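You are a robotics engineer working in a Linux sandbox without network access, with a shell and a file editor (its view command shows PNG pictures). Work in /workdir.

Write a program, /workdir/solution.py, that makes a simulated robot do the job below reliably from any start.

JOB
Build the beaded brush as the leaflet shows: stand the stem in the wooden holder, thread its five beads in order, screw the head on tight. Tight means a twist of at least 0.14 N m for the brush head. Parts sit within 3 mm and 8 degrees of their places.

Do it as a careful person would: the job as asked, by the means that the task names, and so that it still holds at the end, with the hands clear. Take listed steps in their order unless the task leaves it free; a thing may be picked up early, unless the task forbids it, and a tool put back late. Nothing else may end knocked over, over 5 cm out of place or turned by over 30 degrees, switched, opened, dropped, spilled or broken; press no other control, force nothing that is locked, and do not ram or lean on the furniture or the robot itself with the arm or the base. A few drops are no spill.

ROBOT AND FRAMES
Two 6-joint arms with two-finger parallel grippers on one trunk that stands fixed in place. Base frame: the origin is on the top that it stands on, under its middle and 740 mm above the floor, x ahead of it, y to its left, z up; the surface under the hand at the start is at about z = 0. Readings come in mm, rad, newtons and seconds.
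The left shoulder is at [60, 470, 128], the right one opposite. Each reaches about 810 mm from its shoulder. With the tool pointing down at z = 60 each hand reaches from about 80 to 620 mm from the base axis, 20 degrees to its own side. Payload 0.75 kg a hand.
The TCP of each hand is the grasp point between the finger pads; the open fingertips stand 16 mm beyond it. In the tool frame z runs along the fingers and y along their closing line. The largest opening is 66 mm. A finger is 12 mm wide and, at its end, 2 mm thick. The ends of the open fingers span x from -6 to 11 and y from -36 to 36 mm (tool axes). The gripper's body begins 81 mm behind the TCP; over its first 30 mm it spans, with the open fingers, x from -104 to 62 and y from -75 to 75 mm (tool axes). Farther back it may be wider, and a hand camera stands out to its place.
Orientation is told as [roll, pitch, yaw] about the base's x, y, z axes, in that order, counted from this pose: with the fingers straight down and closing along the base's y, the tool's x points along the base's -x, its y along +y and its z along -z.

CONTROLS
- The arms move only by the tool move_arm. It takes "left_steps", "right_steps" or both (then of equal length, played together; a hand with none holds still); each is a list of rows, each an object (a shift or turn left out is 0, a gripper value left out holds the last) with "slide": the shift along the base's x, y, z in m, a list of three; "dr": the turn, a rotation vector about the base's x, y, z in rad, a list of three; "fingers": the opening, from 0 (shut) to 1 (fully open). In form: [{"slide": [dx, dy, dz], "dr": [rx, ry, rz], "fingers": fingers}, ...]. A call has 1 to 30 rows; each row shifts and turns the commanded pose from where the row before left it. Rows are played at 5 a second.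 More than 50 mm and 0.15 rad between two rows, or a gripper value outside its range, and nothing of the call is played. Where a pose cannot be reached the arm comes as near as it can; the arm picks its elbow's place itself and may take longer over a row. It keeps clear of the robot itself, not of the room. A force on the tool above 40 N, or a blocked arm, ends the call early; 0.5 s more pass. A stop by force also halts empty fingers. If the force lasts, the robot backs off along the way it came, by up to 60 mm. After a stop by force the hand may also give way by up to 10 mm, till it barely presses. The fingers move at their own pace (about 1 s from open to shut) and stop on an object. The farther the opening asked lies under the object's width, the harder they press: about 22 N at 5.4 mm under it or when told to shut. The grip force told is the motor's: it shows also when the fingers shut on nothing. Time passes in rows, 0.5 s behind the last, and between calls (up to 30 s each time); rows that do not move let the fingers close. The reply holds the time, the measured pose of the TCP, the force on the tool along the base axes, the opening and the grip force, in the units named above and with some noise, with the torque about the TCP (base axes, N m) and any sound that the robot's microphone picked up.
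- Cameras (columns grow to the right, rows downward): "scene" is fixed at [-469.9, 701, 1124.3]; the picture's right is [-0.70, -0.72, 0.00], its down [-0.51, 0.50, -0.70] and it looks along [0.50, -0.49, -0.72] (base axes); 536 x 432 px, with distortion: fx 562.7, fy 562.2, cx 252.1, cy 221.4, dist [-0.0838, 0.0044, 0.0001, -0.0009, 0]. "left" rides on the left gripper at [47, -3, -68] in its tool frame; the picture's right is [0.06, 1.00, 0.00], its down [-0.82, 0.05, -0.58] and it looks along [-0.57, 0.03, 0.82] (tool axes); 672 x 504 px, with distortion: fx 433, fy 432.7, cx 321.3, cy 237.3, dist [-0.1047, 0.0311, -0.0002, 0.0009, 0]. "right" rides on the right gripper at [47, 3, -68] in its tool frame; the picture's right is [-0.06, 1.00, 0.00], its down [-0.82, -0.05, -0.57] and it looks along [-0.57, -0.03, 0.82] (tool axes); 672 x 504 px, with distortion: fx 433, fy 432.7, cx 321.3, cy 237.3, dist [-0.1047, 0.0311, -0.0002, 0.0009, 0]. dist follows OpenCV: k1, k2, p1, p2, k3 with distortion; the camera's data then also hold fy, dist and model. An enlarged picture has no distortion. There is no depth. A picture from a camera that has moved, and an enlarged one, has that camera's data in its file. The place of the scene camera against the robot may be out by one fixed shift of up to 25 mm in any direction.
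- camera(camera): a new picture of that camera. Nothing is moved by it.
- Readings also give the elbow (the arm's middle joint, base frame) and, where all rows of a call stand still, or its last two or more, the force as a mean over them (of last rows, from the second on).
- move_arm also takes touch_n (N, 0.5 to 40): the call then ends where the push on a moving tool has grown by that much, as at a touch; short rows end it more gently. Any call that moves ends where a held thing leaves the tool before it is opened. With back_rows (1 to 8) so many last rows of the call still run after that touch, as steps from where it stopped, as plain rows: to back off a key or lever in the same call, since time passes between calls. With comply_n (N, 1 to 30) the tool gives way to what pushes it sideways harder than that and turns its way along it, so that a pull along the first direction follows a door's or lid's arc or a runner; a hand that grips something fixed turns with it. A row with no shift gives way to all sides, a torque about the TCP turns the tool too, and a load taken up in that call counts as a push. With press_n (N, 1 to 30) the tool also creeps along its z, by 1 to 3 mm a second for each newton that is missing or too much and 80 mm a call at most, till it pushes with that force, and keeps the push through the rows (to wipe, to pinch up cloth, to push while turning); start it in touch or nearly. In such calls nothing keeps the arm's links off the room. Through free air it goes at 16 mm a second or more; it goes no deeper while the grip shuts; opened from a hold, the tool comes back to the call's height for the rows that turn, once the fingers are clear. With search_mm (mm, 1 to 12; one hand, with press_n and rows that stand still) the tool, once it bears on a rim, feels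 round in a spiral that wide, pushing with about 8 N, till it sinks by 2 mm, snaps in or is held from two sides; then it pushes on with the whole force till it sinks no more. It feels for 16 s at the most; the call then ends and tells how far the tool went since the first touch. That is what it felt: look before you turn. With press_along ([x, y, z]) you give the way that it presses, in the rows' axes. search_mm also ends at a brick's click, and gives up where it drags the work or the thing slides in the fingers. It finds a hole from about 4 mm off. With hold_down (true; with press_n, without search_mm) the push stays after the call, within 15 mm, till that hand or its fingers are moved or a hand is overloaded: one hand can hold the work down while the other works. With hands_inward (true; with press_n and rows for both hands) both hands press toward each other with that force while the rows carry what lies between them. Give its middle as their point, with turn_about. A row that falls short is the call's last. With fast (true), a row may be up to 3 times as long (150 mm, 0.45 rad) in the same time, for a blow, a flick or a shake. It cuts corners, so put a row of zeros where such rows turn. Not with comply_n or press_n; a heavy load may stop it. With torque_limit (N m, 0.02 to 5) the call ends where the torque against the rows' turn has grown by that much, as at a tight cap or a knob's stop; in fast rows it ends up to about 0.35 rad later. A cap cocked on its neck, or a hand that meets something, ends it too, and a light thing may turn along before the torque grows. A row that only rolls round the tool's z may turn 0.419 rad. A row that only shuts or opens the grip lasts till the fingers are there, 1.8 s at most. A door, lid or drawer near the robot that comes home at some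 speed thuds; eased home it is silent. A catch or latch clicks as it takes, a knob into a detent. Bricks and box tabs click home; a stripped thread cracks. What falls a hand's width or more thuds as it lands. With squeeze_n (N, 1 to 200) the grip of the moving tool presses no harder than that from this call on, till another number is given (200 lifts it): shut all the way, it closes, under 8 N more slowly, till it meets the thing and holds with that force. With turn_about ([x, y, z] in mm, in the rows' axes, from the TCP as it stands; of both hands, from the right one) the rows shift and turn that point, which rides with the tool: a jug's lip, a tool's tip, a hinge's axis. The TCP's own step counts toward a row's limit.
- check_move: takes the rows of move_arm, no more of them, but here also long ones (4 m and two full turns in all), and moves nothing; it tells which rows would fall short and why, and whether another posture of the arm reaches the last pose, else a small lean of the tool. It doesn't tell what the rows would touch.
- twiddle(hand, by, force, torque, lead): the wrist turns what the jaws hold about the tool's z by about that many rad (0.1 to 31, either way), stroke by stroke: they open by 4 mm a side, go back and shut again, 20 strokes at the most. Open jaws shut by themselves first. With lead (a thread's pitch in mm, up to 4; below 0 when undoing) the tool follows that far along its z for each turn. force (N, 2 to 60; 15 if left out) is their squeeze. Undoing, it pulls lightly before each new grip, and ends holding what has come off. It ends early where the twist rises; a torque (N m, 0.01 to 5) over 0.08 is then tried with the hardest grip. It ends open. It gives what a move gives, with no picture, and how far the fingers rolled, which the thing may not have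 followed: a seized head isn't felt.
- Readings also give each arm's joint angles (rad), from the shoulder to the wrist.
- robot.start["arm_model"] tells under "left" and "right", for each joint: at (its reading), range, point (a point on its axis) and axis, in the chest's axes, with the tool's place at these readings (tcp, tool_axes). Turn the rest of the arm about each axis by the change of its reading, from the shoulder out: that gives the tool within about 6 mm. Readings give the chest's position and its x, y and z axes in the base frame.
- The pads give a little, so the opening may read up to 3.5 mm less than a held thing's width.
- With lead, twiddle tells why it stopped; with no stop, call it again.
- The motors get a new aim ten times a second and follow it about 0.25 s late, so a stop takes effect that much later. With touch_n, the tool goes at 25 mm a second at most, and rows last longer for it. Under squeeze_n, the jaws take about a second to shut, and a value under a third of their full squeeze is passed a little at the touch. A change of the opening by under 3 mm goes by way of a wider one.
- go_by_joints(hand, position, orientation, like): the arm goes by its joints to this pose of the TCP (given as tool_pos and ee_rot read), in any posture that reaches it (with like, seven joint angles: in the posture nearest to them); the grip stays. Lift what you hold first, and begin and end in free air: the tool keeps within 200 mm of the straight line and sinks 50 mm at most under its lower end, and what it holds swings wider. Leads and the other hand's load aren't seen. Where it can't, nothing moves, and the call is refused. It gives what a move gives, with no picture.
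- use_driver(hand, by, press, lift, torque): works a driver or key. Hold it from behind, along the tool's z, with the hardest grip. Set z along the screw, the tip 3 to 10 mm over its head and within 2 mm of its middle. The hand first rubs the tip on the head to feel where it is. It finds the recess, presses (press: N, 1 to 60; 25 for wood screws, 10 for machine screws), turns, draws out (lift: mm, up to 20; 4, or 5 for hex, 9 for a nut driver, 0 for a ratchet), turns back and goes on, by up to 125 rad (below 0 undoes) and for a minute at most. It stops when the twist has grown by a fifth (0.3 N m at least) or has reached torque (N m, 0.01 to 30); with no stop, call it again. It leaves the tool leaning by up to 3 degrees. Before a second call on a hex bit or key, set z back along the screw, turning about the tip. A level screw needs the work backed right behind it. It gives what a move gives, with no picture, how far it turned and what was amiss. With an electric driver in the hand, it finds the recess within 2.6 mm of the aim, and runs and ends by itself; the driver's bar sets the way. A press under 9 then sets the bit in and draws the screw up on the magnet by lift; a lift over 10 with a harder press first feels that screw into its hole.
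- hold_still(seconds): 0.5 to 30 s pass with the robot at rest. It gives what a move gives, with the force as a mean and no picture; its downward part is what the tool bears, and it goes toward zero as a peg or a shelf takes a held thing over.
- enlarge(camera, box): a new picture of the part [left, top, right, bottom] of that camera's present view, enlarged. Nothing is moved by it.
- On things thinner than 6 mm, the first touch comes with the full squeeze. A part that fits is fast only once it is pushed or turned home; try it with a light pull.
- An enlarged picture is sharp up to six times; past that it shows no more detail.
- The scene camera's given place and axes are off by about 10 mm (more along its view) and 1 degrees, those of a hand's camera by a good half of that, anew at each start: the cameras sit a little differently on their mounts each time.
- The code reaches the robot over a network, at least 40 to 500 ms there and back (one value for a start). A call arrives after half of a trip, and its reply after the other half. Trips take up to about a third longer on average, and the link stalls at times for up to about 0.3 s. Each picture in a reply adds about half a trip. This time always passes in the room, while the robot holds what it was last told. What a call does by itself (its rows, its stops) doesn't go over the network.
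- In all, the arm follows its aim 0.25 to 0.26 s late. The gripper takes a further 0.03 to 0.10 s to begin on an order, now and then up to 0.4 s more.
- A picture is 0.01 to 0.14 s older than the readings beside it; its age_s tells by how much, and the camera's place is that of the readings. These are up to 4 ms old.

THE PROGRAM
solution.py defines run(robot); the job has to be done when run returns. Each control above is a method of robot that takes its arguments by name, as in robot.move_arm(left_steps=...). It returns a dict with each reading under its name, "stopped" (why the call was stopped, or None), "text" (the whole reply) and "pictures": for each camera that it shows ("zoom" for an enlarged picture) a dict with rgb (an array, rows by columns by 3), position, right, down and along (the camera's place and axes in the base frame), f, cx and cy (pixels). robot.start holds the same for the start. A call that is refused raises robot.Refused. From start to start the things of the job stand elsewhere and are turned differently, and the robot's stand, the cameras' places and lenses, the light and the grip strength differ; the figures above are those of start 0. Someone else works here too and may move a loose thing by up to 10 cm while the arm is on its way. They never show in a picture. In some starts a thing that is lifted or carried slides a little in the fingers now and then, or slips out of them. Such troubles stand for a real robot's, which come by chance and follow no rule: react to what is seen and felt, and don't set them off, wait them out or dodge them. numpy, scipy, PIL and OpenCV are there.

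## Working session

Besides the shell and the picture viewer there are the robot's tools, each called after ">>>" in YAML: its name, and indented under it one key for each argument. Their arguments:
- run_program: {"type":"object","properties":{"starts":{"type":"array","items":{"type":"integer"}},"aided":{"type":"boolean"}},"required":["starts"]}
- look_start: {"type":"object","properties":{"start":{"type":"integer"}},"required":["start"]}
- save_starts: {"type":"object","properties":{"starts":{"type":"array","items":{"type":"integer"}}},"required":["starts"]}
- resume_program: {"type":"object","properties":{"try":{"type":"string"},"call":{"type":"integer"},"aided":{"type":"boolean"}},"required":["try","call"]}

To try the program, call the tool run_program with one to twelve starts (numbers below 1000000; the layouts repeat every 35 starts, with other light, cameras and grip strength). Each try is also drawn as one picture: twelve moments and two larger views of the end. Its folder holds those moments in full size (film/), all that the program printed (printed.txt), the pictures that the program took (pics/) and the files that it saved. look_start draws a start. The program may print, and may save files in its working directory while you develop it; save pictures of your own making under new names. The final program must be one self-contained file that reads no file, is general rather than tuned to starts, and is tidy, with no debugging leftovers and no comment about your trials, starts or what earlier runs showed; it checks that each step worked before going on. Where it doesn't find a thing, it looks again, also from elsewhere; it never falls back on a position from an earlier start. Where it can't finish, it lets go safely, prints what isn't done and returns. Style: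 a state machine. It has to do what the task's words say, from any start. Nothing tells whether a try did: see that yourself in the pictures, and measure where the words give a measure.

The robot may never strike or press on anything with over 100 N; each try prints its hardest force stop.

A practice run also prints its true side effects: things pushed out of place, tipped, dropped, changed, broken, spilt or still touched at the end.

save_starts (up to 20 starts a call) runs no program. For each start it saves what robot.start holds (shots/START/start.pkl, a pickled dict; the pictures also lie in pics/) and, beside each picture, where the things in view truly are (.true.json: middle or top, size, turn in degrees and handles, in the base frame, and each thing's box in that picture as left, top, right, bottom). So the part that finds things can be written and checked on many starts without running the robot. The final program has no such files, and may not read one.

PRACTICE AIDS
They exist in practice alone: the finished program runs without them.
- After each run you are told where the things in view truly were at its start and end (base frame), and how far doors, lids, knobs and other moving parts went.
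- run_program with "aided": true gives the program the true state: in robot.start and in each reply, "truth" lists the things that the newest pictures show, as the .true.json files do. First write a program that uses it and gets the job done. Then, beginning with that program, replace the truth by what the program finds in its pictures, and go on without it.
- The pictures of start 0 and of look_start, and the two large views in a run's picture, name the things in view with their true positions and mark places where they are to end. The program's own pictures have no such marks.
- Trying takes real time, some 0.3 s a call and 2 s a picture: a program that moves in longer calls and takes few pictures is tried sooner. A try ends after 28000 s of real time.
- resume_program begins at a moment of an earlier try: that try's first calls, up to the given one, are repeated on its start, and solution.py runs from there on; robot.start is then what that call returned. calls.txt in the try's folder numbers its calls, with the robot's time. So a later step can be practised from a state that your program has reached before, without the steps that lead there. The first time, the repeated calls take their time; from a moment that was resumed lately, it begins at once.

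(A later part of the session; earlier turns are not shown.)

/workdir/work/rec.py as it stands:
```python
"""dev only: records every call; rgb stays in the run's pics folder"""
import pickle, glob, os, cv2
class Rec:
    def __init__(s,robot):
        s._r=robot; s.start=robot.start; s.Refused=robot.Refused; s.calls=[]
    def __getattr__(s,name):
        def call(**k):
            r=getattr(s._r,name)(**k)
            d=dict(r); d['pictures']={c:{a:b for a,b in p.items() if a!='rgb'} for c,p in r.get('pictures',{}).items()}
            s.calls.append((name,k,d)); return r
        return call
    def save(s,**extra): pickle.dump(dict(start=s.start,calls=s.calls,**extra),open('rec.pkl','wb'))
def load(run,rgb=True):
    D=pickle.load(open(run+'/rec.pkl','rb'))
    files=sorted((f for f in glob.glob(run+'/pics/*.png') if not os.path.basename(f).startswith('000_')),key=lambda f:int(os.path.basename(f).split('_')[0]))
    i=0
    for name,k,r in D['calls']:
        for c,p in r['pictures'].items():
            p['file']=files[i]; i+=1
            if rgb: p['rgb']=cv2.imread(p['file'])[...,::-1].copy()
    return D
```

```bash
cd /workdir; cat src/f_world.py
```

```text
# --------------------------------------------------------------------------
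# What is on the table
# --------------------------------------------------------------------------

def first_marks(views):
    """The things of a colour of their own, found in the views of rigs that are still far off."""
    marks = {}
    for name, area in (("teal bead", 330), ("purple bead", 330), ("pink bead", 380), ("orange bead", 330),
                       ("holder", 3800)):
        colour, height = next(iter(SHAPES[name].skin)), SHAPES[name].high
        seen = [(view, uv, place) for view in views
                for uv, place in sightings(view, colour, height, area, sizes=(0.6, 1.5))]
        if seen:
            places = np.array([place for _, _, place in seen])
            near = norm(places[:, None] - places, axis=2) < 60
            group = np.nonzero(near[near.sum(1).argmax()])[0]
            if len(group) > 1:
                marks[name] = np.median(places[group], 0), (height, height + 10), [seen[i][:2] for i in group]
    return marks


def flat(x, y, yaw, z=0.0):
    return Pose(about(2, yaw), [x, y, z])


def best_flat_pose(views, colour, points, weights, start, stages, blockers=()):
    """The place and yaw at which points of weight 1 show a colour and those of weight -1 the table.

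    stages: (reach, step) of the shifts and (reach, step) of the yaw, from coarse to fine.
    """
    best = np.array(start, float)
    for shift, yaw in stages:
        poses = best + grid(shift, shift, yaw)
        places = points @ about(2, poses[:, 2]).transpose(0, 2, 1) + poses[:, None] * [1, 1, 0]
        score, shown = np.zeros(len(poses)), np.ones(len(poses))
        for view in views:
            free = view.frame.copy()
            for solid in [*view.fingers, *blockers]:
                if view.camera.local(solid.corners)[:, 2].min() > 1:
                    cv2.fillConvexPoly(free, cv2.convexHull(view.project(solid.corners).astype(np.int32)), 0)
            signs = cv2.blur((view.likeness(colour) - view.likeness("table")) * free, (5, 5))
            values = sample(signs, view.project(places)) * weights
            score += np.where(values < 0, 2 * values, values).sum(1)
            shown += abs(values).sum(1)
        best = poses[score.argmax()]
    return flat(*best), (score / shown)[score.argmax()]


def find_leaflet(views):
    row = np.linspace(PANEL[0] + [0, 4, 0], PANEL[1] - [0, 4, 0], 9)
    rise = np.array([0.02, 0.08, 0.16, 0.3, 0.5, 0.75])[:, None, None] * (PANEL[3] - PANEL[0])
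    paper = (row + rise).reshape(-1, 3)
    table = np.vstack([row - [7, 0, 0], (PANEL[:2] * [1, 1.025, 1] + rise[:3]).reshape(-1, 3)])
    points, weights = np.vstack([paper, table]), np.r_[np.ones(len(paper)), -1.5 * np.ones(len(table))]
    stages = [((300, 30), (0.6, 0.2)), ((48, 8), (0.2, 0.05)), ((10, 2), (0.045, 0.015))]
    pose, score = best_flat_pose(views, "pale", points, weights, (470, 0, 0), stages)
    return pose if score > 0.5 else None


def ground_map(views, colour, height, blockers, step=5):
    """The places on the table, and how well all views agree on a colour there at some height."""
    xs, ys = np.arange(-100, 620, step), np.arange(-480, 480, step)
    places = np.stack(np.meshgrid(xs, ys, [height], indexing="ij"), -1)[:, :, 0].astype(float)
    total, count = np.zeros(places.shape[:2]), np.full(places.shape[:2], 0.3)
    for view in views:
        seen = view.sees(places, blockers)
        total += seen * sample(view.likeness(colour), view.project(places))
        count += seen
    return places, total / count


def find_boards(views, blockers):
    """The poses of the two wooden boards, by their sizes; a board that is not seen is left out."""
    places, wood = ground_map(views, "wood", 14, blockers)
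    boards = {}
    for name, (length, width, height) in BOARDS.items():
        half, best = np.array([length, width]), (0, None)
        for yaw in np.arange(0, np.pi, np.pi / 18):
            inside = np.all(abs(grid((120, 5), (120, 5)) @ about(2, yaw)[:2, :2]) < half, 1).reshape(49, 49)
            cover = cv2.filter2D(wood, -1, inside / inside.sum(), borderType=cv2.BORDER_CONSTANT)
            if cover.max() > best[0]:
                best = cover.max(), (*places.reshape(-1, 3)[cover.argmax(), :2], yaw)
        if best[0] < 0.3:
            continue
        rim = Wire(loop(rectangle((-length, length), (-width, width), height))).edges(None, 40)[0]
        outward = np.where(abs(rim[:, :2]) > half - 0.01, np.sign(rim[:, :2]), 0) @ np.eye(2, 3)
        points = np.vstack([rim - 4 * outward, rim + 4 * outward - height * UP])
        stages = [((12, 3), (0.15, 0.05)), ((3, 1), (0.045, 0.015))]
        boards[name] = best_flat_pose(views, "wood", points, np.repeat([1, -1], len(rim)), best[1], stages,
                                      blockers)[0]
        wood[np.all(abs(boards[name].local(places)[..., :2]) < half + 8, -1)] = 0
    return boards


def attitudes(tilts, spins=(0.0,), steps=24):
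    """Axes that lean by each tilt towards all sides, each turned about itself by each spin."""
    return np.array([about(2, way) @ about(1, tilt) @ about(2, spin) for tilt in tilts for spin in spins
                     for way in (np.arange(steps) * 2 * np.pi / steps if tilt else [0.0])])


def ways_to_rest(name):
    """How a thing may rest: the colour and area of a patch on it, how far along its axis that patch
    lies from its middle, how high it is, and the thing's possible axes."""
    upright, lying = attitudes([0]), attitudes([np.pi / 2])
    if name == "head":
        return [("pale", 600, 22, 56.5, upright), ("pale", 500, 22, 15, lying),
                ("pale", 500, 22, 25, attitudes([1.35]))]
    if name == "stem":
        return [("brown", 450, 6, 24, upright), ("brown", 600, 0, 10, lying)]
    return [(next(iter(SHAPES[name].skin)), 3800 if name == "holder" else 350, 0, SHAPES[name].high, upright)]


def centre_by_colour(views, shape, pose, blockers, reach, doubt=0.3):
    """Shift a pose by up to about reach to where the shape's colours show best; also gives the score."""
    for step in (reach / 2, reach / 5):
        places = pose.p + cube(2.1 * step, step)
        scores = colour_match(views, shape, np.repeat(pose.R[None], len(places), 0), places, blockers, doubt)
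        pose = Pose(pose.R, places[scores.argmax()])
    return pose, scores.max()


def levelled(pose):
    """The same round thing, its frame turned about its axis till the y axis lies level."""
    x, y, z = pose.axis
    return Pose(about(2, np.arctan2(y, x)) @ about(1, np.arccos(np.clip(z, -1, 1))), pose.p)


def study(name, views, rough, blockers):
    """The exact pose of a thing in close views, whichever way it rests near a rough pose."""
    shape = SHAPES[name]
    spins = np.arange(0, shape.period, np.pi / 12) if shape.period else [0.0]
    groups = [(attitudes([0], spins), 8)]
    if "bead" in name:
        groups += [(attitudes(tilts, spins), 4) for tilts in ([np.pi / 2], [0.3, 0.55], [0.8, 1.05, 1.3])]
    elif rough.axis[2] < 0.95 and name == "stem":
        groups = [(attitudes([tilt], spins[::2], 42), 6) for tilt in (1.35, 1.6, 1.8, 2.0)]
    elif rough.axis[2] < 0.95:
        groups = [([about(2, way) @ rough.R @ about(1, tilt) for way in np.arange(-3, 4) * 0.1
                    for tilt in np.arange(-2, 3) * 0.12], 6)]
    fits = []
    for group, reach in groups:
        coarse = [best_by_edges(views, shape, Pose(R, rough.p), cube(reach, 2), 1.3, blockers=blockers) for R in group]
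        for pose, _ in best_of(coarse, 3):
            standing = pose.axis[2] > 0.999
            pose = best_by_edges(views, shape, pose, cube(2, 1), 0.7, blockers=blockers)[0]
            pose, share = refine(views, shape, pose, [2, 2, 2, *[0.01 if standing else 0.15] * 2, 0.15],
                                 (2.0, 1.2, 1.2, 0.8, 0.5, 0.35), blockers=blockers)
            fits.append((pose, share + 0.03 * standing))
    pose = best_of(fits)[0][0]
    return pose if shape.period else levelled(pose)


def shows(name, views, pose, blockers):
    """Whether a thing with this pose shows in two views at least, by its edges and by its colours."""
    shape, likeness, showing = SHAPES[name], [], set()
    for view in views:
        for colour, skin in shape.skin.items():
            points, normals = pose.place(skin[:, 0]), skin[:, 1] @ pose.R.T
            seen = ((normals * unit(view.camera.p - points)).sum(1) > 0.4) & view.sees(points, blockers)
            if seen.sum() > 5:
                likeness += list(sample(view.likeness(colour), view.project(points[seen])))
                showing.add(view)
    edges = best_by_edges(views, shape, pose, cube(0, 1), 0.5, blockers=blockers)[1]
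    return len(showing) > 1 and np.mean(likeness) > 0.3 and edges > 0.36


def sharpen(name, views, pose, blockers, reach):
    """Measure the pose of a thing anew, which is known to within reach; None if it is not there."""
    shape, tilt = SHAPES[name], 0.01 if pose.axis[2] > 0.998 else 0.08
    pose = best_by_edges(views, shape, pose, cube(reach, 1), 0.7, blockers=blockers)[0]
    pose = refine(views, shape, pose, [2, 2, 2, tilt, tilt, 0.08], blockers=blockers)[0]
    return pose if shows(name, views, pose, blockers) else None


def find_load(name, views, hold):
    """The pose of a held part in the tool's frame, which may have slid; and its share of edges."""
    shape = SHAPES[name]
    swings = [Pose(about(1, angle), PAD - about(1, angle) @ PAD) @ hold for angle in np.arange(-0.6, 0.61, 0.06)]
    slid = best_of(best_by_edges(views, shape, pose, grid((8, 0.8), (0, 1), (8, 0.8)), 0.5) for pose in swings)[0][0]
    fits = [refine(views, shape, pose, [2, 0.5, 2, 0.06, 0.1, 0.06]) for pose in (hold, slid)]
    return fits[0] if fits[0][1] > fits[1][1] - 0.03 else fits[1]


def tip_rays(view, place, reach):
    """The directions near a place in which a view shows the rod's threaded end best, with their scores."""
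    across = turn_onto(UP, unit(place - view.camera.p))[:, :2].T
    places = place + grid((reach, 0.2), (reach, 0.2)) @ across
    shifts = (view.project(places) - view.project(place))[:, None]
    points, tangents = TIP.edges(view.camera.p - place, 48)
    uv, normals = view.across(place + points, tangents)
    inside = view.project(place - 3.1 * UP + grid((1, 0.5), (1, 0.5), (2.4, 1.2))[::2])
    scores = (view.edginess(uv + shifts, normals * 0.25 * view.scale(place)).mean(1)
              * sample(view.likeness("steel"), inside + shifts).mean(1))
    rays = []
    for _ in range(4):
        away = norm(places - places[scores.argmax()], axis=1)
        tip = np.average(places, 0, (away < 0.7) * (scores - 0.8 * scores.max()).clip(1e-9))
        if view.sees(tip[None])[0]:
            rays.append((unit(tip - view.camera.p), scores.max()))
        scores[away < 1.0] = 0
    return rays


def find_tip(views, place, reach):
    """Where the rod ends, within reach of a place; None if it is not there."""
    eyes, fits = np.array([view.camera.p for view in views]), [(None, 0.3)]
    for rays in product(*(tip_rays(view, place, reach) for view in views)):
        directions, scores = map(np.array, zip(*rays))
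        tip, miss = closest_point(eyes, directions)
        if norm(tip - place) < 1.3 * reach and miss < 1.0:
            fits.append((tip, (scores.min() + scores.mean()) / 2 - 0.05 * miss - 0.008 * norm(tip - place)))
    return best_of(fits)[0][0]


class World:
    """The poses of the things on the table, as far as they are known."""

    LOOSE = ("head", "stem", "pink bead", "teal bead", "purple bead", "orange bead", "gold bead", "white bead",
             "black bead")

    def __init__(self):
        self.poses = {}

    def solids(self, without=()):
        things = [(name, pose) for name, pose in self.poses.items() if name not in without]
        things += [("arm", flat(*SHOULDER[hand][:2], 0)) for hand in HANDS]
        return [solid.at(pose) for name, pose in things for solid in BODIES[name]]

    def blockers(self, without=()):
        """The larger solids, which may hide a thing from a camera."""
        return [solid.at(pose.moved(-2 * UP)) for name, pose in self.poses.items() if name not in without
                for solid in BODIES[name][:3 if name == "trunk" else 1]]

    def level(self, place):
        """The height of what a loose thing would stand on at a place."""
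        for name in ("holder", *BOARDS):
            if name in self.poses:
                body = BODIES[name][0].at(self.poses[name])
                if body.distance(np.array([[*place[:2], body.middle[2]]]))[0] < 0:
                    return body.corners[:, 2].max()
        return 0.0

    def put(self, name, pose):
        """Note a pose, set down on what the thing rests on."""
        level = 0.0 if name == "holder" else self.level(pose.p)
        levels = HOLE_FLOOR if name == "stem" and level == BOARDS["stem board"][2] else 0.0, level
        rise = min(np.array(levels) - SHAPES[name].lowest(pose), key=abs)
        self.poses[name] = pose.moved(rise * UP) if abs(rise) < 9 else pose

    def guesses(self, name, views):
        """Poses (axes and places) that a thing could have, by the patches of colour in the views."""
        axes, places = [np.zeros((0, 3, 3))], [np.zeros((0, 3))]
        for colour, area, offset, height, turns in ways_to_rest(name):
            found = []
            for view in views:
                for pixel, place in sightings(view, colour, height, area):
                    place = view.on_level(pixel, height + self.level(view.on_level(pixel, height + 10)))
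                    if all(norm(place - other) > 2.5 for other in found):
                        found.append(place)
                        axes.append(turns)
                        places.append(place - offset * turns[:, :, 2])
        return np.concatenate(axes), np.concatenate(places)

    def candidates(self, name, views):
        """Rough poses that a thing may have by the colours in some views, the likeliest first."""
        shape, blockers, doubt = SHAPES[name], self.blockers([name]), 0.2 + 0.08 * len(views)
        poses = [self.poses[name]] if name in self.poses else []
        if name == "stem" and "stem board" in self.poses:
            poses += [self.poses["stem board"] @ flat(x, 0, 0, HOLE_FLOOR - shape.low) for x in (-30, 30)]
        axes, places = self.guesses(name, views)
        free = np.all([solid.distance(places) > 0 for solid in blockers], 0)
        axes, places = axes[free], places[free]
        scores = colour_match(views, shape, axes, places, blockers, doubt)
        for _ in range(3):
            if scores.max(initial=0) > 0.05:
                poses.append(Pose(axes[scores.argmax()], places[scores.argmax()]))
                scores[norm(places - poses[-1].p, axis=1) < 15] = 0
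        fits = best_of([centre_by_colour(views, shape, pose, blockers, 4.0, doubt) for pose in poses], 3)
        return [pose for pose, score in fits if score > 0.2]

    def recognise(self, name, views):
        """The exact pose of a thing in close views, where it was or nearby; None if it does not show."""
        blockers = self.blockers([name])
        for rough in [self.poses[name], *self.candidates(name, views)]:
            pose = study(name, views, rough, blockers)
            if shows(name, views, pose, blockers):
                return pose
        return None

    def take_stock(self, views, fitted):
        """Find all things but the fitted parts in the views of a survey."""
        loose = [name for name in self.LOOSE if name not in fitted]
        for name in loose + list(BOARDS):
            self.poses.pop(name, None)
        self.poses["trunk"] = refine(views, SHAPES["trunk"], flat(0, 0, 0, 20), [4, 4, 0, 0, 0, 0], (5, 3, 2))[0]
        leaflet = find_leaflet(views)
        if leaflet:
            self.poses["leaflet"] = leaflet
        self.poses.update(find_boards(views, self.blockers()))
        for name in ["holder"] * ("holder" not in self.poses) + loose:
            for pose in self.candidates(name, views)[:1]:
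                self.put(name, pose)
```

```bash
cd /workdir; cat src/c_shape.py; cat work/dev.py work/build.py
```

```text
# --------------------------------------------------------------------------
# Shapes (mm)
# --------------------------------------------------------------------------

class Solid:
    """The convex hull of some corners."""

    def __init__(self, corners):
        self.corners = np.array(corners, float).reshape(-1, 3)
        self.middle = (self.corners.min(0) + self.corners.max(0)) / 2
        self.size = norm(self.corners - self.middle, axis=1).max()

    @cached_property
    def planes(self):
        return np.unique(ConvexHull(self.corners).equations.round(4), axis=0)

    def at(self, pose):
        solid = Solid(pose.place(self.corners))
        normals = self.planes[:, :3] @ pose.R.T
        solid.planes = np.column_stack([normals, self.planes[:, 3] - normals @ pose.p])
        return solid

    def distance(self, points):
        """Distance of points[n, 3] from the surface, rather too small near edges; below 0 inside."""
        return (self.planes[:, :3] @ points.T + self.planes[:, 3:]).max(0)

    def hides(self, eye, points, margin=0.0):
        """Whether the solid, grown by margin, lies between the eye and each of points[n, 3]."""
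        sights, way = points - eye, self.middle - eye
        hidden = sights @ way > 0 if way @ way > self.size ** 2 else np.ones(len(points), bool)
        hidden &= (sights @ way) ** 2 >= (way @ way - (self.size + margin) ** 2) * np.einsum("ij,ij->i", sights, sights)
        if hidden.any():
            outside = self.planes[:, :3] @ eye + self.planes[:, 3] - margin
            nearing = -self.planes[:, :3] @ sights[hidden].T / np.where(outside == 0, 1e-9, outside)[:, None]
            entry = nearing[outside > 0].min(0, initial=np.inf)
            hidden[hidden] = entry > nearing[outside <= 0].max(0, initial=1.0)
        return hidden


def rings(profile, sides):
    """Corners [ring, side] round the z axis for rows of (radius, height)."""
    angle = (np.arange(sides) + 0.5) * 2 * np.pi / sides
    return np.array([np.column_stack([r * np.cos(angle), r * np.sin(angle), np.full(sides, z)])
                     for r, z in profile])


def box(xs, ys, zs):
    return Solid([[x, y, z] for x in xs for y in ys for z in zs])


def column(radius, low, high):
    return Solid(rings([(radius / np.cos(np.pi / 12), low), (radius / np.cos(np.pi / 12), high)], 12))


class Shape:
    """A body round its z axis, from rows of (radius, height, colour from there upwards).

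    Its outline is always an edge in a picture; so are the rings named in creases, the long edges
    of a prism, the mouths of a bore and the edges of a fitting. It looks alike after a turn by period.
    """

    def __init__(self, profile, sides=48, creases=(), bore=0.0, fitting=None, period=0.0):
        outline = np.array([row[:2] for row in profile], float)
        grid = rings(outline, sides)
        self.corners, self.bore, self.fitting, self.period = grid.reshape(-1, 3), bore, fitting, period
        self.radius, self.low, self.high = outline[:, 0].max(), outline[0, 1], outline[-1, 1]
        self.solid = Solid(rings(outline * [1.02, 1], min(sides, 12)))
        along, up = np.roll(grid, -1, 1) - grid, grid[1:] - grid[:-1]
        faces = unit(np.cross(along[:-1], up))
        caps = np.broadcast_to(UP, (1, sides, 3))
        below, above = np.concatenate([-caps, faces]), np.concatenate([faces, caps])
        lines = [(grid[i, j], along[i, j], below[i, j], above[i, j]) for i in creases for j in range(sides)]
        if sides <= 12:
            lines += [(grid[i, j], up[i, j], faces[i, j - 1], faces[i, j])
                      for i in range(len(up)) for j in range(sides)]
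        if bore:
            lines += [(start, end - start, side * UP, side * UP) for side in (1, -1)
                      for start, end in loop(rings([(bore, side * (self.high - 0.4))], 16)[0])]
        self.lines = np.array(lines).reshape(-1, 4, 3).transpose(1, 0, 2)
        self.skin = self.make_skin(profile)

    @staticmethod
    def make_skin(profile):
        """Evenly spread points on the surface, with their normals, per colour."""
        rows = [(0, profile[0][1], profile[0][2]), *profile, (0, profile[-1][1], None)]
        skin, step = {}, max(row[0] for row in profile) / 3.5
        for (r0, z0, colour), (r1, z1, _) in zip(rows, rows[1:]):
            count = int(np.hypot(r1 - r0, z1 - z0) / step + 0.7)
            for share in (np.arange(count) + 0.5) / max(count, 1):
                radius = 0.93 * (r0 + share * (r1 - r0))
                if radius > 3.5:
                    ring = rings([(radius, z0 + share * (z1 - z0))], int(6.3 * radius / step))[0]
                    normals = unit(unit(ring * [1, 1, 0]) * (z1 - z0) + UP * (r0 - r1))
                    skin.setdefault(colour, []).append(np.stack([ring, normals], 1))
        return {colour: np.concatenate(points) for colour, points in skin.items()}

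    def edges(self, eye, count):
        """Points and tangents of the edges that show from an eye (in the shape's frame)."""
        found = [outline_of(self.corners, eye, count)]
        step = norm(np.diff(found[0][0], axis=0), axis=1).mean()
        start, run, left, right = self.lines
        sight = unit(eye - start)
        shown = np.minimum((left * sight).sum(1), (right * sight).sum(1)) > 0.15
        if shown.any():
            found.append(spread_over(start[shown], run[shown], step))
        if self.fitting:
            points, tangents = self.fitting.edges(eye, count)
            shown = ~self.solid.hides(eye, points, -0.5)
            found.append((points[shown], tangents[shown]))
        return tuple(np.vstack(each) for each in zip(*found))

    def lowest(self, pose):
        return pose.place(self.corners)[:, 2].min()


def spread_over(starts, runs, step):
    """Points about step apart on some straight lines, with the lines' directions."""
    lengths = norm(runs, axis=1)
    ends = np.cumsum(lengths)
    marks = np.arange(step / 2, lengths.sum(), step)
    i = np.searchsorted(ends, marks).clip(max=len(ends) - 1)
    return starts[i] + runs[i] * (1 - (ends[i] - marks) / lengths[i])[:, None], unit(runs[i])


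def outline_of(corners, eye, count):
    """Points and tangents of the outline of a convex body, seen from an eye."""
    local = (corners - eye) @ turn_onto(UP, unit(corners.mean(0) - eye))
    flat = 1000 * local[:, :2] / local[:, 2:].clip(1.0)
    hull = cv2.convexHull(flat.astype(np.float32), returnPoints=False).ravel()
    runs = corners[np.roll(hull, -1)] - corners[hull]
    return spread_over(corners[hull], runs, norm(runs, axis=1).sum() / count)


def bead(colour, half, **facets):
    """A bead from the upper half of its profile."""
    rows = [(r, -z, colour) for r, z in half[::-1] if z] + [(r, z, colour) for r, z in half]
    return Shape(rows, bore=2.65, **facets)


def disc(radius, height):
    return [(radius - 2.2 + 2.2 * np.cos(a), height / 2 - 2.2 + 2.2 * np.sin(a)) for a in np.linspace(0, np.pi / 2, 5)]


class Wire:
    """Straight edges, given by their ends."""

    def __init__(self, ends):
        self.ends = np.array(ends, float)

    def edges(self, eye, count):
        runs = self.ends[:, 1] - self.ends[:, 0]
        return spread_over(self.ends[:, 0], runs, norm(runs, axis=1).sum() / count)


def loop(corners):
    return np.stack([corners, np.roll(corners, -1, 0)], 1)


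def rectangle(xs, ys, z):
    return box(xs, ys, [z]).corners[[0, 1, 3, 2]]


# The stem's frame lies in the middle of its hexagonal foot; the tip's at the rod's end.
STEM_TIP = 106.0
ROD = Shape([(2, 18, "steel"), (2, STEM_TIP, "steel")], 16)
TIP = Shape([(2, -6.2, "steel"), (2, -1, "steel"), (1, 0, "steel")], 24)

# The holder's socket, and the brass plate by which it is screwed down.
SOCKET_DEPTH = 14.0
SOCKET_AND_PLATE = Wire(np.vstack([loop(rings([(12.45, 12)], 6)[0]), loop(rectangle((-53, 53), (-12, 12), -10))]))

BALL = [(10.5, 0), (10.42, 1.9), (10.17, 3.4), (9.76, 4.7), (9.2, 5.9), (8.48, 6.9), (7.61, 7.8), (6.61, 8.57),
        (5.8, 9)]
SHAPES = {
    "teal bead": bead("teal", BALL),
    "white bead": bead("pale", disc(11, 13)),
    "pink bead": bead("pink", [(11.5, 4.8), (7.15, 10)], sides=12, creases=(1, 2), period=np.pi / 6),
    "gold bead": bead("gold", disc(11, 12)),
    "purple bead": bead("purple", BALL),
    "orange bead": bead("orange", BALL),
    "black bead": bead("dark", disc(11, 13)),
    "stem": Shape([(10.4, -18, "brown"), (10.4, 15, "brown"), (7.6, 18, "brown")], 6, creases=(1, 2),
                  fitting=ROD, period=np.pi / 3),
    "head": Shape([(10, -34.5, "brown"), (13, -23.5, "brown"), (13, -6.5, "dark"), (13.5, 17.5, "pale"),
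                   (12.8, 25, "pale"), (9.3, 30.5, "pale"), (4, 33, "pale")], creases=(2, 3)),
    "holder": Shape([(34, -12, "brown"), (34, 9, "brown"), (33.1, 11.1, "brown"), (31, 12, "brown")],
                    fitting=SOCKET_AND_PLATE, period=np.pi),
    "trunk": Shape([(50, -20, "dark"), (50, 20, "dark")]),
}

# The leaflet's frame lies under its middle, with x towards its back.
PANEL = np.array([(-95, -210, 0), (-95, 210, 0), (29, 210, 265), (29, -210, 265)])

# Half the length, half the width and the height of the two boards.
BOARDS = {"flat board": (100, 50, 10), "stem board": (65, 35, 18)}
HOLE_FLOOR = 6.0

# What each thing fills, in its own frame.
BODIES = {name: [shape.solid] for name, shape in SHAPES.items()}
BODIES.update({name: [box((-x, x), (-y, y), (0, z))] for name, (x, y, z) in BOARDS.items()})
BODIES["leaflet"] = [Solid([*PANEL, (97, -210, 0), (97, 210, 0)])]
BODIES["stem"] += [column(4, 18, STEM_TIP)]
BODIES["holder"] += [box((-53, 53), (-12, 12), (-12, -10)), box((-48, 48), (-5, 5), (-12, -6))]
BODIES["trunk"] += [column(37, 20, 85), Solid(rings([(26, 20), (32, 500)], 8) - [[[0, 0, 0]], [[100, 0, 0]]])]
BODIES["flat board"] += [column(3, 10, 17).at(Pose(np.eye(3), [x, 25 if x % 50 else -25, 0]))
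                         for x in range(-75, 76, 25)]
BODIES["brush"] = [column(14, 0, 128)]
BODIES["arm"] = [column(100, 0, 25), column(65, 0, 170)]

# The gripper, in the tool's frame. A part is held at PAD.
PAD = np.array([4.0, 0.0, 10.0])
FINGERTIPS = np.array([4.95, 0.0, 16.0])
CLEAR_SIGHT = unit([-0.28, 0.0, 0.96])      # from the camera past the fingertips
FINGER = Solid([(-0.4, 0, 16), (10.3, 0, 16), (9.6, 1.9, 16), (-0.4, 1.9, 16),
                (-21.1, 5.5, -45), (22, 5.5, -45), (22.2, 27.3, -45), (-21, 27.3, -45)])
KNUCKLE = box((-30, 30), (5, 28), (-81, -45))
HOUSING = [box((-24, 24), (-75, 75), (-112, -81)), box((-35, 30), (-35, 35), (-230, -112)),
           box((-112, -35), (-30, 30), (-150, -100)), box((24, 66), (-12, 12), (-95, -66))]


def finger_places(opening):
    return [Pose(np.diag([1, side, 1]), [0, side * opening / 2, 0]) for side in (1, -1)]


def finger_edges(opening):
    """The edges by which the ends of the fingers show in their camera."""
    ends = np.array([[(-0.4, 0, 16), (10.3, 0, 16)], [(-0.4, 0, 16), (-7.2, 1.8, -4)],
                     [(9.6, 1.9, 16), (12.7, 8.2, 1)]])
    return Wire(np.vstack([place.place(ends) for place in finger_places(opening)]))
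# ---- dev wrapper ----
import sys,time as _time,traceback,pickle as _pk; sys.path.insert(0,'/workdir/work')
from rec import Rec
np.set_printoptions(suppress=True,precision=1,linewidth=200)
_TN={'head':'brush head','stem':'brush stem'}
_LOG=[]; _print=print; _CASES=[]; _JOB=[None]; _DEPTH=[0]
def _log(*a): _LOG.append(' '.join(str(x) for x in a))
def print(*a): _log('PRINT',*a); _print(*a)
def _truth(robot,name,full=False):
    for n,k,r in robot.calls[::-1]:
        if r['pictures']:
            for t in r.get('truth',[]):
                if t['name']==_TN.get(name,name): return t if full else '%s tilt %s yaw %s'%(t['centre'],t.get('tilt'),t.get('yaw'))
            return None if full else '-'
_vinit=View.__init__
def _vi(self,*a):
    _vinit(self,*a); self.call=len(_JOB[0].robot.calls)-1 if _JOB[0] else None
View.__init__=_vi
def _pack(x):
    if isinstance(x,View): return ('#view',x.rig.hand,x.call,x.opening,_pack(x.tool),[s.corners for s in x.fingers[4:]])
    if isinstance(x,Pose): return ('#pose',x.R.copy(),x.p.copy())
    if isinstance(x,Solid): return ('#solid',x.corners)
    if isinstance(x,World): return ('#world',{k:_pack(v) for k,v in x.poses.items()})
    if isinstance(x,Shape): return ('#shape',[k for k,v in SHAPES.items() if v is x][0])
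    if isinstance(x,Arm): return ('#arm',x.hand,x.q.copy())
    if isinstance(x,Grip): return None
    if isinstance(x,(list,tuple)): return [_pack(y) for y in x]
    return copy.deepcopy(x)
def _spy(fname,fmt,cls=None):
    f=getattr(cls,fname) if cls else globals()[fname]
    def g(*a,**k):
        if _DEPTH[0]: return f(*a,**k)
        args=_pack(a); _DEPTH[0]+=1
        try: r=f(*a,**k)
        finally: _DEPTH[0]-=1
        j=_JOB[0]
        _CASES.append(dict(f=fname,args=args,out=_pack(r) if fname!='grips' else None,call=len(j.robot.calls),part=j.part,world=_pack(j.world),rigs={x.hand:(x.rig.errors.copy(),x.rig.fingertips.copy(),x.rig.gains.copy()) for x in j.arms}))
        _log('   ',fname,'#%d'%(len(_CASES)-1),fmt(r,*a)); return r
    if cls: setattr(cls,fname,g)
    else: globals()[fname]=g
_tilt=lambda p:np.degrees(np.arccos(np.clip(p.axis[2],-1,1)))
_pp=lambda r:'%s tilt %.0f yaw %.0f'%(r.p,_tilt(r),np.degrees(np.arctan2(r.R[1,0],r.R[0,0])))
_ed=lambda n,v,p,b:' edges %.2f'%best_by_edges(v,SHAPES[n],p,cube(0,1),.5,blockers=b)[1]
_spy('sharpen',lambda r,n,v,p,b,*a:'%s '%n+('d%s tilt %.0f'%(r.p-p.p,_tilt(r))+_ed(n,v,r,b) if r else 'NONE'))
_spy('find_load',lambda r,n,v,h:'d%s turn %s share %.2f'%(r[0].p-h.p,np.degrees(turn_vector(r[0].R@h.R.T)),r[1]))
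_spy('find_tip',lambda r,v,p,*s:'d%s'%(r-p) if r is not None else 'NONE')
_spy('recognise',lambda r,w,n,v:'%s '%n+(_pp(r)+_ed(n,v,r,w.blockers([n])) if r else 'NONE'),World)
_spy('take_stock',lambda r,w,v,f:'missing %s'%[n for n in (*w.LOOSE,*BOARDS,'leaflet','holder') if n not in w.poses],World)
_spy('grips',lambda r,w,a,n:'%d'%len(r)+(' %s slant %.2f open %.0f'%(r[0].arm.hand,np.arctan2(-r[0].hold.axis[0],-r[0].hold.axis[2]),r[0].opening) if r else ''))
def _state(name):
    f=getattr(Job,name)
    def g(self):
        _log('%s [%s %s] call %d t %.0f'%(name.upper(),self.part,self.arm.hand,len(self.robot.calls),_time.process_time()))
        part=self.part
        try: return f(self)
        finally:
            if name in('inspect','approach','insert','release','stroke','tighten','set_down','reach_head'): _log('    truth',_truth(self.robot,part),'open %.1f twist %.2f'%(self.arm.opening,self.arm.twist))
    setattr(Job,name,g)
for _n in 'begin calibrate search find_holder make_room inspect plan approach grasp carry align insert release set_down reach_head stroke tighten recover finish'.split(): _state(_n)
_lower=Arm.lower
def _l(self,goal,entry,*aa):
    tr=[]; line=self.line
    def spy(*a,**k):
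        r=line(*a,**k); d=self.tool.p-goal.p; tr.append('%.0f:%.1f/%.0f'%(self.tool.p[2]-entry,norm(d[:2]),self.force[2])); return r
    self.line=spy
    try: r=_lower(self,goal,entry,*aa)
    finally: del self.line
    _log('    lower',r,' '.join(tr)); return r
Arm.lower=_l
_send=Arm.send
def _s(self,rows,**o):
    r=_send(self,rows,**o); rep=self.robot.calls[-1][2]
    if rep['stopped']: _log('    STOP',rep['stopped'][:110])
    if rep.get('sound') or 'thud' in rep['text'] or 'crack' in rep['text']: _log('    SOUND',[l for l in rep['text'].split('\n') if 'sound' in l or 'thud' in l or 'crack' in l])
    return r
Arm.send=_s
def run(robot):
    robot=Rec(robot)
    try:
        _JOB[0]=Job(robot); _JOB[0].run()
    except Exception: _log(traceback.format_exc()); _print(traceback.format_exc()[-600:])
    finally: robot.save(cases=_CASES); open('log.txt','w').write('\n'.join(_LOG)+'\n')
import glob,sys
def source(upto='z'):
    return '\n\n'.join(open(f).read().strip('\n')+'\n' for f in sorted(glob.glob('/workdir/src/[a-y]_*.py')) if f.split('/')[-1][0]<=upto)
if __name__=='__main__':
    s=source()
    if len(sys.argv)>1: s+='\n\n'+open(sys.argv[1]).read()
    open('/workdir/solution.py','w').write(s)
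```

```bash
cd /workdir; ls runs | tail -20; grep -h "lower" runs/024_start19/log.txt runs/024_start11/log.txt runs/024_start27/log.txt | cut -c1-420; cat work/t18.py; cat work/t38.py
```

```text
021_start23
021_start4
022_start0
022_start1
022_start11
022_start23
022_start27
022_start28
022_start30
022_start33
023_start0
023_start1
023_start23
023_start33
024_start11
024_start19
024_start27
024_start28
024_start30
024_start33
    lower True 14:2.4/1 10:2.5/6 6:1.3/5 2:1.0/1 1:1.0/5 -2:0.4/4 -3:0.3/3 -5:0.3/6 -7:0.2/5 -9:0.6/2 -11:0.2/5 -13:0.4/5
    lower True 11:0.3/2 8:0.7/3 7:0.8/4 6:0.3/2 6:1.2/2 5:0.3/0 2:1.1/4 -0:1.0/5 -2:0.3/4 -4:0.8/4 -7:0.7/3 -7:0.5/3 -10:0.2/3 -16:0.5/4 -22:0.7/5 -29:1.5/5 -37:0.1/5 -44:0.4/4 -50:0.6/5 -57:0.6/4 -64:0.4/4 -71:0.3/5 -78:1.2/4 -82:0.4/1 -84:0.7/2 -87:0.4/4
    lower True 11:1.4/3 4:1.0/2 2:1.4/4 2:1.3/3 0:1.7/-4 -1:0.2/2 -4:1.2/4 -4:0.4/6 -6:0.5/5 -7:0.5/5 -11:1.0/4 -17:0.6/5 -23:0.2/5 -30:1.0/6 -38:0.9/5 -45:0.7/4 -52:0.5/5 -59:1.3/5 -62:0.9/0 -62:0.6/4 -67:1.1/-1 -66:1.9/5 -69:0.8/4
    lower True 7:0.4/3 5:0.6/2 1:1.2/0 1:1.3/-1 5:0.9/-4 6:0.8/-5 6:1.2/0 3:0.2/-1 3:0.2/2 2:1.1/5 -2:1.1/4 -4:1.1/4 -7:0.9/1 -7:1.2/5 -9:1.6/2 -15:0.3/4 -24:2.1/5 -29:0.3/4 -36:0.7/6 -44:0.8/4 -50:1.0/5 -54:0.8/5 -55:1.2/5 -56:0.2/4
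    lower False 9:0.8/3 7:1.1/5 4:0.1/-2 4:1.6/-4 6:0.2/-4 8:1.7/-6 7:0.9/5
    lower True 21:0.7/-7 17:0.9/5 8:0.4/4 3:0.3/4 1:0.9/4 -3:0.7/3 -4:0.8/3 -4:0.5/1 -7:1.3/4 -7:1.4/-5 -7:1.5/3 -8:0.4/-0 -8:0.8/5 -13:1.1/5 -16:0.3/5 -23:0.6/6 -29:0.5/5 -33:0.8/2 -36:1.1/0
    lower True 15:0.4/4 7:1.0/4 2:1.3/4 -0:0.9/5 -5:0.9/3 -8:1.7/4 -9:1.4/-1 -8:0.5/-4 -5:0.7/-4 -4:2.4/5 -6:0.7/3 -9:2.0/6 -16:0.6/4 -21:0.4/5 -21:0.5/3 -24:0.6/-4 -24:1.1/1
    lower True 15:1.1/4 11:1.2/6 5:1.6/5 4:0.4/5 1:0.6/5 -0:1.0/5 -3:1.4/6 -6:1.0/4 -6:1.0/3 -6:0.5/5
    lower True 11:1.2/-0 9:1.2/2 9:2.1/-0 10:0.7/0 6:1.3/2 5:1.1/3 5:0.5/3 1:1.1/5 -2:1.1/3 -3:0.3/5 -5:0.4/4 -7:0.7/1 -8:0.4/5 -10:0.2/2 -13:0.2/4
    lower True 11:0.5/0 10:1.1/4 7:0.3/4 6:0.3/5 2:0.9/1 1:1.0/4 -1:0.7/4 -2:0.5/5 -5:0.7/5 -7:0.6/4 -10:0.3/1 -15:0.7/5 -22:0.6/4 -30:0.8/4 -37:0.6/4 -43:0.3/5 -50:0.6/4 -57:1.1/6 -64:0.7/5 -71:0.8/5 -78:0.7/5 -81:0.2/3 -84:1.0/4 -85:0.7/4 -88:0.8/4
    lower True 15:0.2/1 12:0.6/6 10:0.4/6 5:0.8/-1 4:0.6/5 1:0.9/4 -0:0.8/5 -3:0.7/5 -4:0.5/5 -6:1.4/5 -8:0.7/4 -11:0.7/5 -17:1.3/6 -23:0.8/5 -31:0.8/6 -37:0.6/5 -45:0.3/5 -52:0.5/5 -59:0.9/6 -66:0.9/6 -69:0.7/4
    lower True 16:1.0/3 12:0.7/5 9:0.7/4 6:0.7/5 3:0.4/6 1:0.6/5 -2:0.6/5 -3:0.5/4 -5:0.4/4 -7:0.4/5 -8:0.4/5 -11:0.4/6 -17:1.1/6 -24:0.2/6 -32:0.4/5 -37:0.3/4 -44:0.8/5 -51:0.6/4 -56:1.1/1
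    lower True 18:1.6/3 14:0.2/6 9:0.1/4 6:0.3/5 3:1.2/5 1:1.3/3 -1:0.2/6 -3:0.2/5 -5:0.1/6 -7:0.8/5 -10:1.1/4 -16:1.7/4 -23:1.2/5 -30:0.0/4 -32:0.7/5 -35:0.7/6 -36:0.5/4
    lower True 17:0.9/4 13:0.9/5 9:0.8/5 6:0.3/4 4:1.0/4 0:0.6/4 -1:0.6/4 -3:1.0/5 -5:0.4/6 -8:0.7/5 -9:0.5/5 -15:1.2/6 -19:0.7/5 -19:0.1/4 -24:1.0/-2
    lower True 17:0.6/5 11:2.3/4 5:0.4/4 2:1.5/4 1:0.8/5 -2:1.0/4 -2:0.7/2 -4:0.3/4 -6:0.4/4 -6:1.6/10 -6:1.1/9 -6:0.6/9 -6:1.0/1 -6:0.3/10 -6:0.9/11 -6:1.0/10 -6:0.9/9 -6:0.8/13 -6:0.7/11 -6:1.1/4 -6:0.9/12 -6:0.2/12 -6:0.7/15 -6:0.8/12
    lower True 17:1.3/3 14:1.7/5 8:0.8/5 5:0.9/6 3:0.6/4 1:0.2/5 -1:0.9/5 -4:0.5/3 -5:0.5/2 -7:0.6/2 -9:0.4/6 -11:0.2/3 -12:0.1/3 -14:0.1/5
    lower True 22:0.7/0 18:1.6/5 11:0.4/3 4:1.0/4 3:1.3/5 -1:0.1/4 -3:0.9/4 -4:0.4/3 -5:0.6/4 -6:0.4/5 -10:1.8/1 -15:0.2/5 -22:0.5/5 -29:0.3/4 -37:1.2/4 -44:1.0/4 -50:0.9/4 -57:1.5/4 -65:0.4/5 -71:1.4/4 -78:0.3/5 -80:0.7/3 -84:0.3/4 -85:0.8/4 -87:0.2/5
    lower True 17:0.4/4 16:1.6/0 12:0.7/5 8:1.0/2 9:0.7/-4 8:0.6/3 5:1.0/2 1:0.5/5 0:0.4/4 -5:0.4/3 -5:0.4/5 -6:1.1/2 -10:0.9/0 -15:0.6/4 -20:0.7/5 -28:0.2/5 -37:0.4/5 -42:0.4/5 -49:0.3/5 -57:0.1/5 -63:0.3/5 -68:1.0/3 -69:0.8/1 -68:1.5/-1 -70:1.6/4
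    lower True 12:0.6/3 9:0.4/0 7:1.3/4 8:1.4/-6 8:1.3/-4 9:1.9/4 6:1.3/-4 3:1.6/4 1:1.0/3 -6:1.4/3 -7:0.8/3 -10:0.3/3 -16:0.7/4 -19:0.5/4 -22:0.3/5 -29:1.0/5 -36:0.6/5 -44:1.3/1 -50:0.8/5 -52:0.4/5 -55:1.2/4 -57:0.7/3
    lower True 17:1.0/5 11:0.7/5 7:0.3/6 3:0.4/1 2:0.6/5 -2:1.1/4 -4:0.1/4 -5:0.2/2 -7:0.3/1 -8:0.6/6 -10:0.7/6 -17:0.1/5 -23:1.3/5 -31:1.1/6 -34:0.3/3 -35:0.5/6 -38:0.9/1
    lower True 14:1.8/2 10:0.1/3 7:0.8/4 5:0.5/2 2:1.1/3 0:0.8/5 -1:0.9/5 -3:0.7/5 -5:0.8/2 -7:0.8/5 -9:0.4/4 -11:0.5/6 -18:0.3/5 -19:0.6/6 -21:0.7/5 -24:0.3/6
    lower True 20:1.6/4 15:0.5/5 10:0.6/5 5:0.4/5 3:0.3/5 1:0.2/4 -1:0.2/6 -3:0.9/4 -4:0.9/3 -5:0.6/6 -6:0.2/8 -6:0.5/2 -6:0.5/1 -5:0.5/3 -6:1.9/10 -6:0.3/6 -6:1.3/4 -6:1.2/11 -6:0.9/10 -6:0.4/10 -6:0.3/14 -6:0.1/13 -6:0.4/15 -6:0.4/15
from S import *
import multiprocessing as mp
class FA:
    def __init__(s,rig): s.rig=rig; s.hand=rig.hand; s.q=rig.joints(Pose(hand_axes(0),[220,-470*SIDE[rig.hand],290]))
def world(n):
    f='cache/w%d.pkl'%n
    if not os.path.exists(f):
        rigs,views,T,off,P=calibrated(n); W=World(); W.take_stock(views,[]); pickle.dump((rigs,{k:(p.R,p.p) for k,p in W.poses.items()},T,off),open(f,'wb'))
    rigs,ps,T,off=pickle.load(open(f,'rb')); W=World(); W.poses={k:Pose(*v) for k,v in ps.items()}
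    W.poses['holder']=Pose(about(2,np.pi/2),W.poses['holder'].p)
    return rigs,W,T,off
def one(n):
    rigs,W,T,off=world(n); arms=[FA(r) for r in rigs.values()]; t=time.time(); out='%2d '%n; fitted=[]
    err=[norm((W.poses[k].place([0,0,44*(k=='stem')])-off-T[TN.get(k,k)]['centre'])) if k in W.poses else 99 for k in W.LOOSE if TN.get(k,k) in T]
    out+='e%.0f(%s) '%(max(err),W.LOOSE[np.argmax(err)][:4])
    for name in ORDER:
        ol=[outlooks(W,a,name)[1] for a in arms]
        G=grips(W,arms,name); out+=" [%.0f]"%norm((W.poses[name].p-W.poses["holder"].p)[:2])
        if not G: out+=' NONE'
        else:
            g=G[0]; direct=Seat(name,W.poses["holder"]).best_spin(g.arm,W.solids([name]),g.hold,g.opening)[0]<99; room=Room(g.arm,W.solids([name]),g.opening)
            gap=room.gaps([room.joints(p) for p in [g.tool,*backed_off(g.tool)]])[:,1:].min()
            r=Room(g.arm,W.solids(),g.opening).route(backed_off(g.tool)[-1])
            out+=' %s%s%.1f/%.0f%s%s'%(g.arm.hand[0],'' if direct else 'RELAY',np.arccos(-g.hold.axis[2]),gap,'' if r else 'NOROUTE','' if min(ol)<99 else 'NOLOOK')
        s=Seat(name,W.poses['holder']); W.poses[name]=s.part(np.pi/2,-s.depth); fitted.append(name)
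    rr=[Turning(W,a,W.poses['head'].p+17.5*UP).span for a in arms]
    return out+' roll %s t%.0f'%([None if r is None else round(r[0]-r[1],1).item() for r in rr],time.time()-t)
if __name__=='__main__':
    with mp.Pool(2) as p:
        for o in p.imap(one,[int(a) for a in sys.argv[1:]] or range(35)): print(o)
from S import *
run='024_start33'; D=load(R_(run),False); n0=0
for i,(n,k,r) in enumerate(D['calls']):
    if n=='check_move' and 'fall short' in r['text']:
        n0+=1
        if n0<13: print(i,r['text'][:150].replace('\n',' | '))
i=[j for j in cases(run,'grips') if D['cases'][j]['part']=='head'][0]
w,arms=arms_at(run,i)
G=grips(w,arms,'head')
for g in G:
    room=Room(g.arm,w.solids(),g.opening); r=room.route(backed_off(g.tool)[-1]); q=g.arm.rig.joints(g.tool)
    print(g.arm.hand,g.opening,g.hold.p,q,g.tool.axis,r and len(r),'true',g.tool.p,'read',forward(g.arm.hand,q)[1],np.degrees(turn_vector(forward(g.arm.hand,q)[0]@g.tool.R.T)))
```

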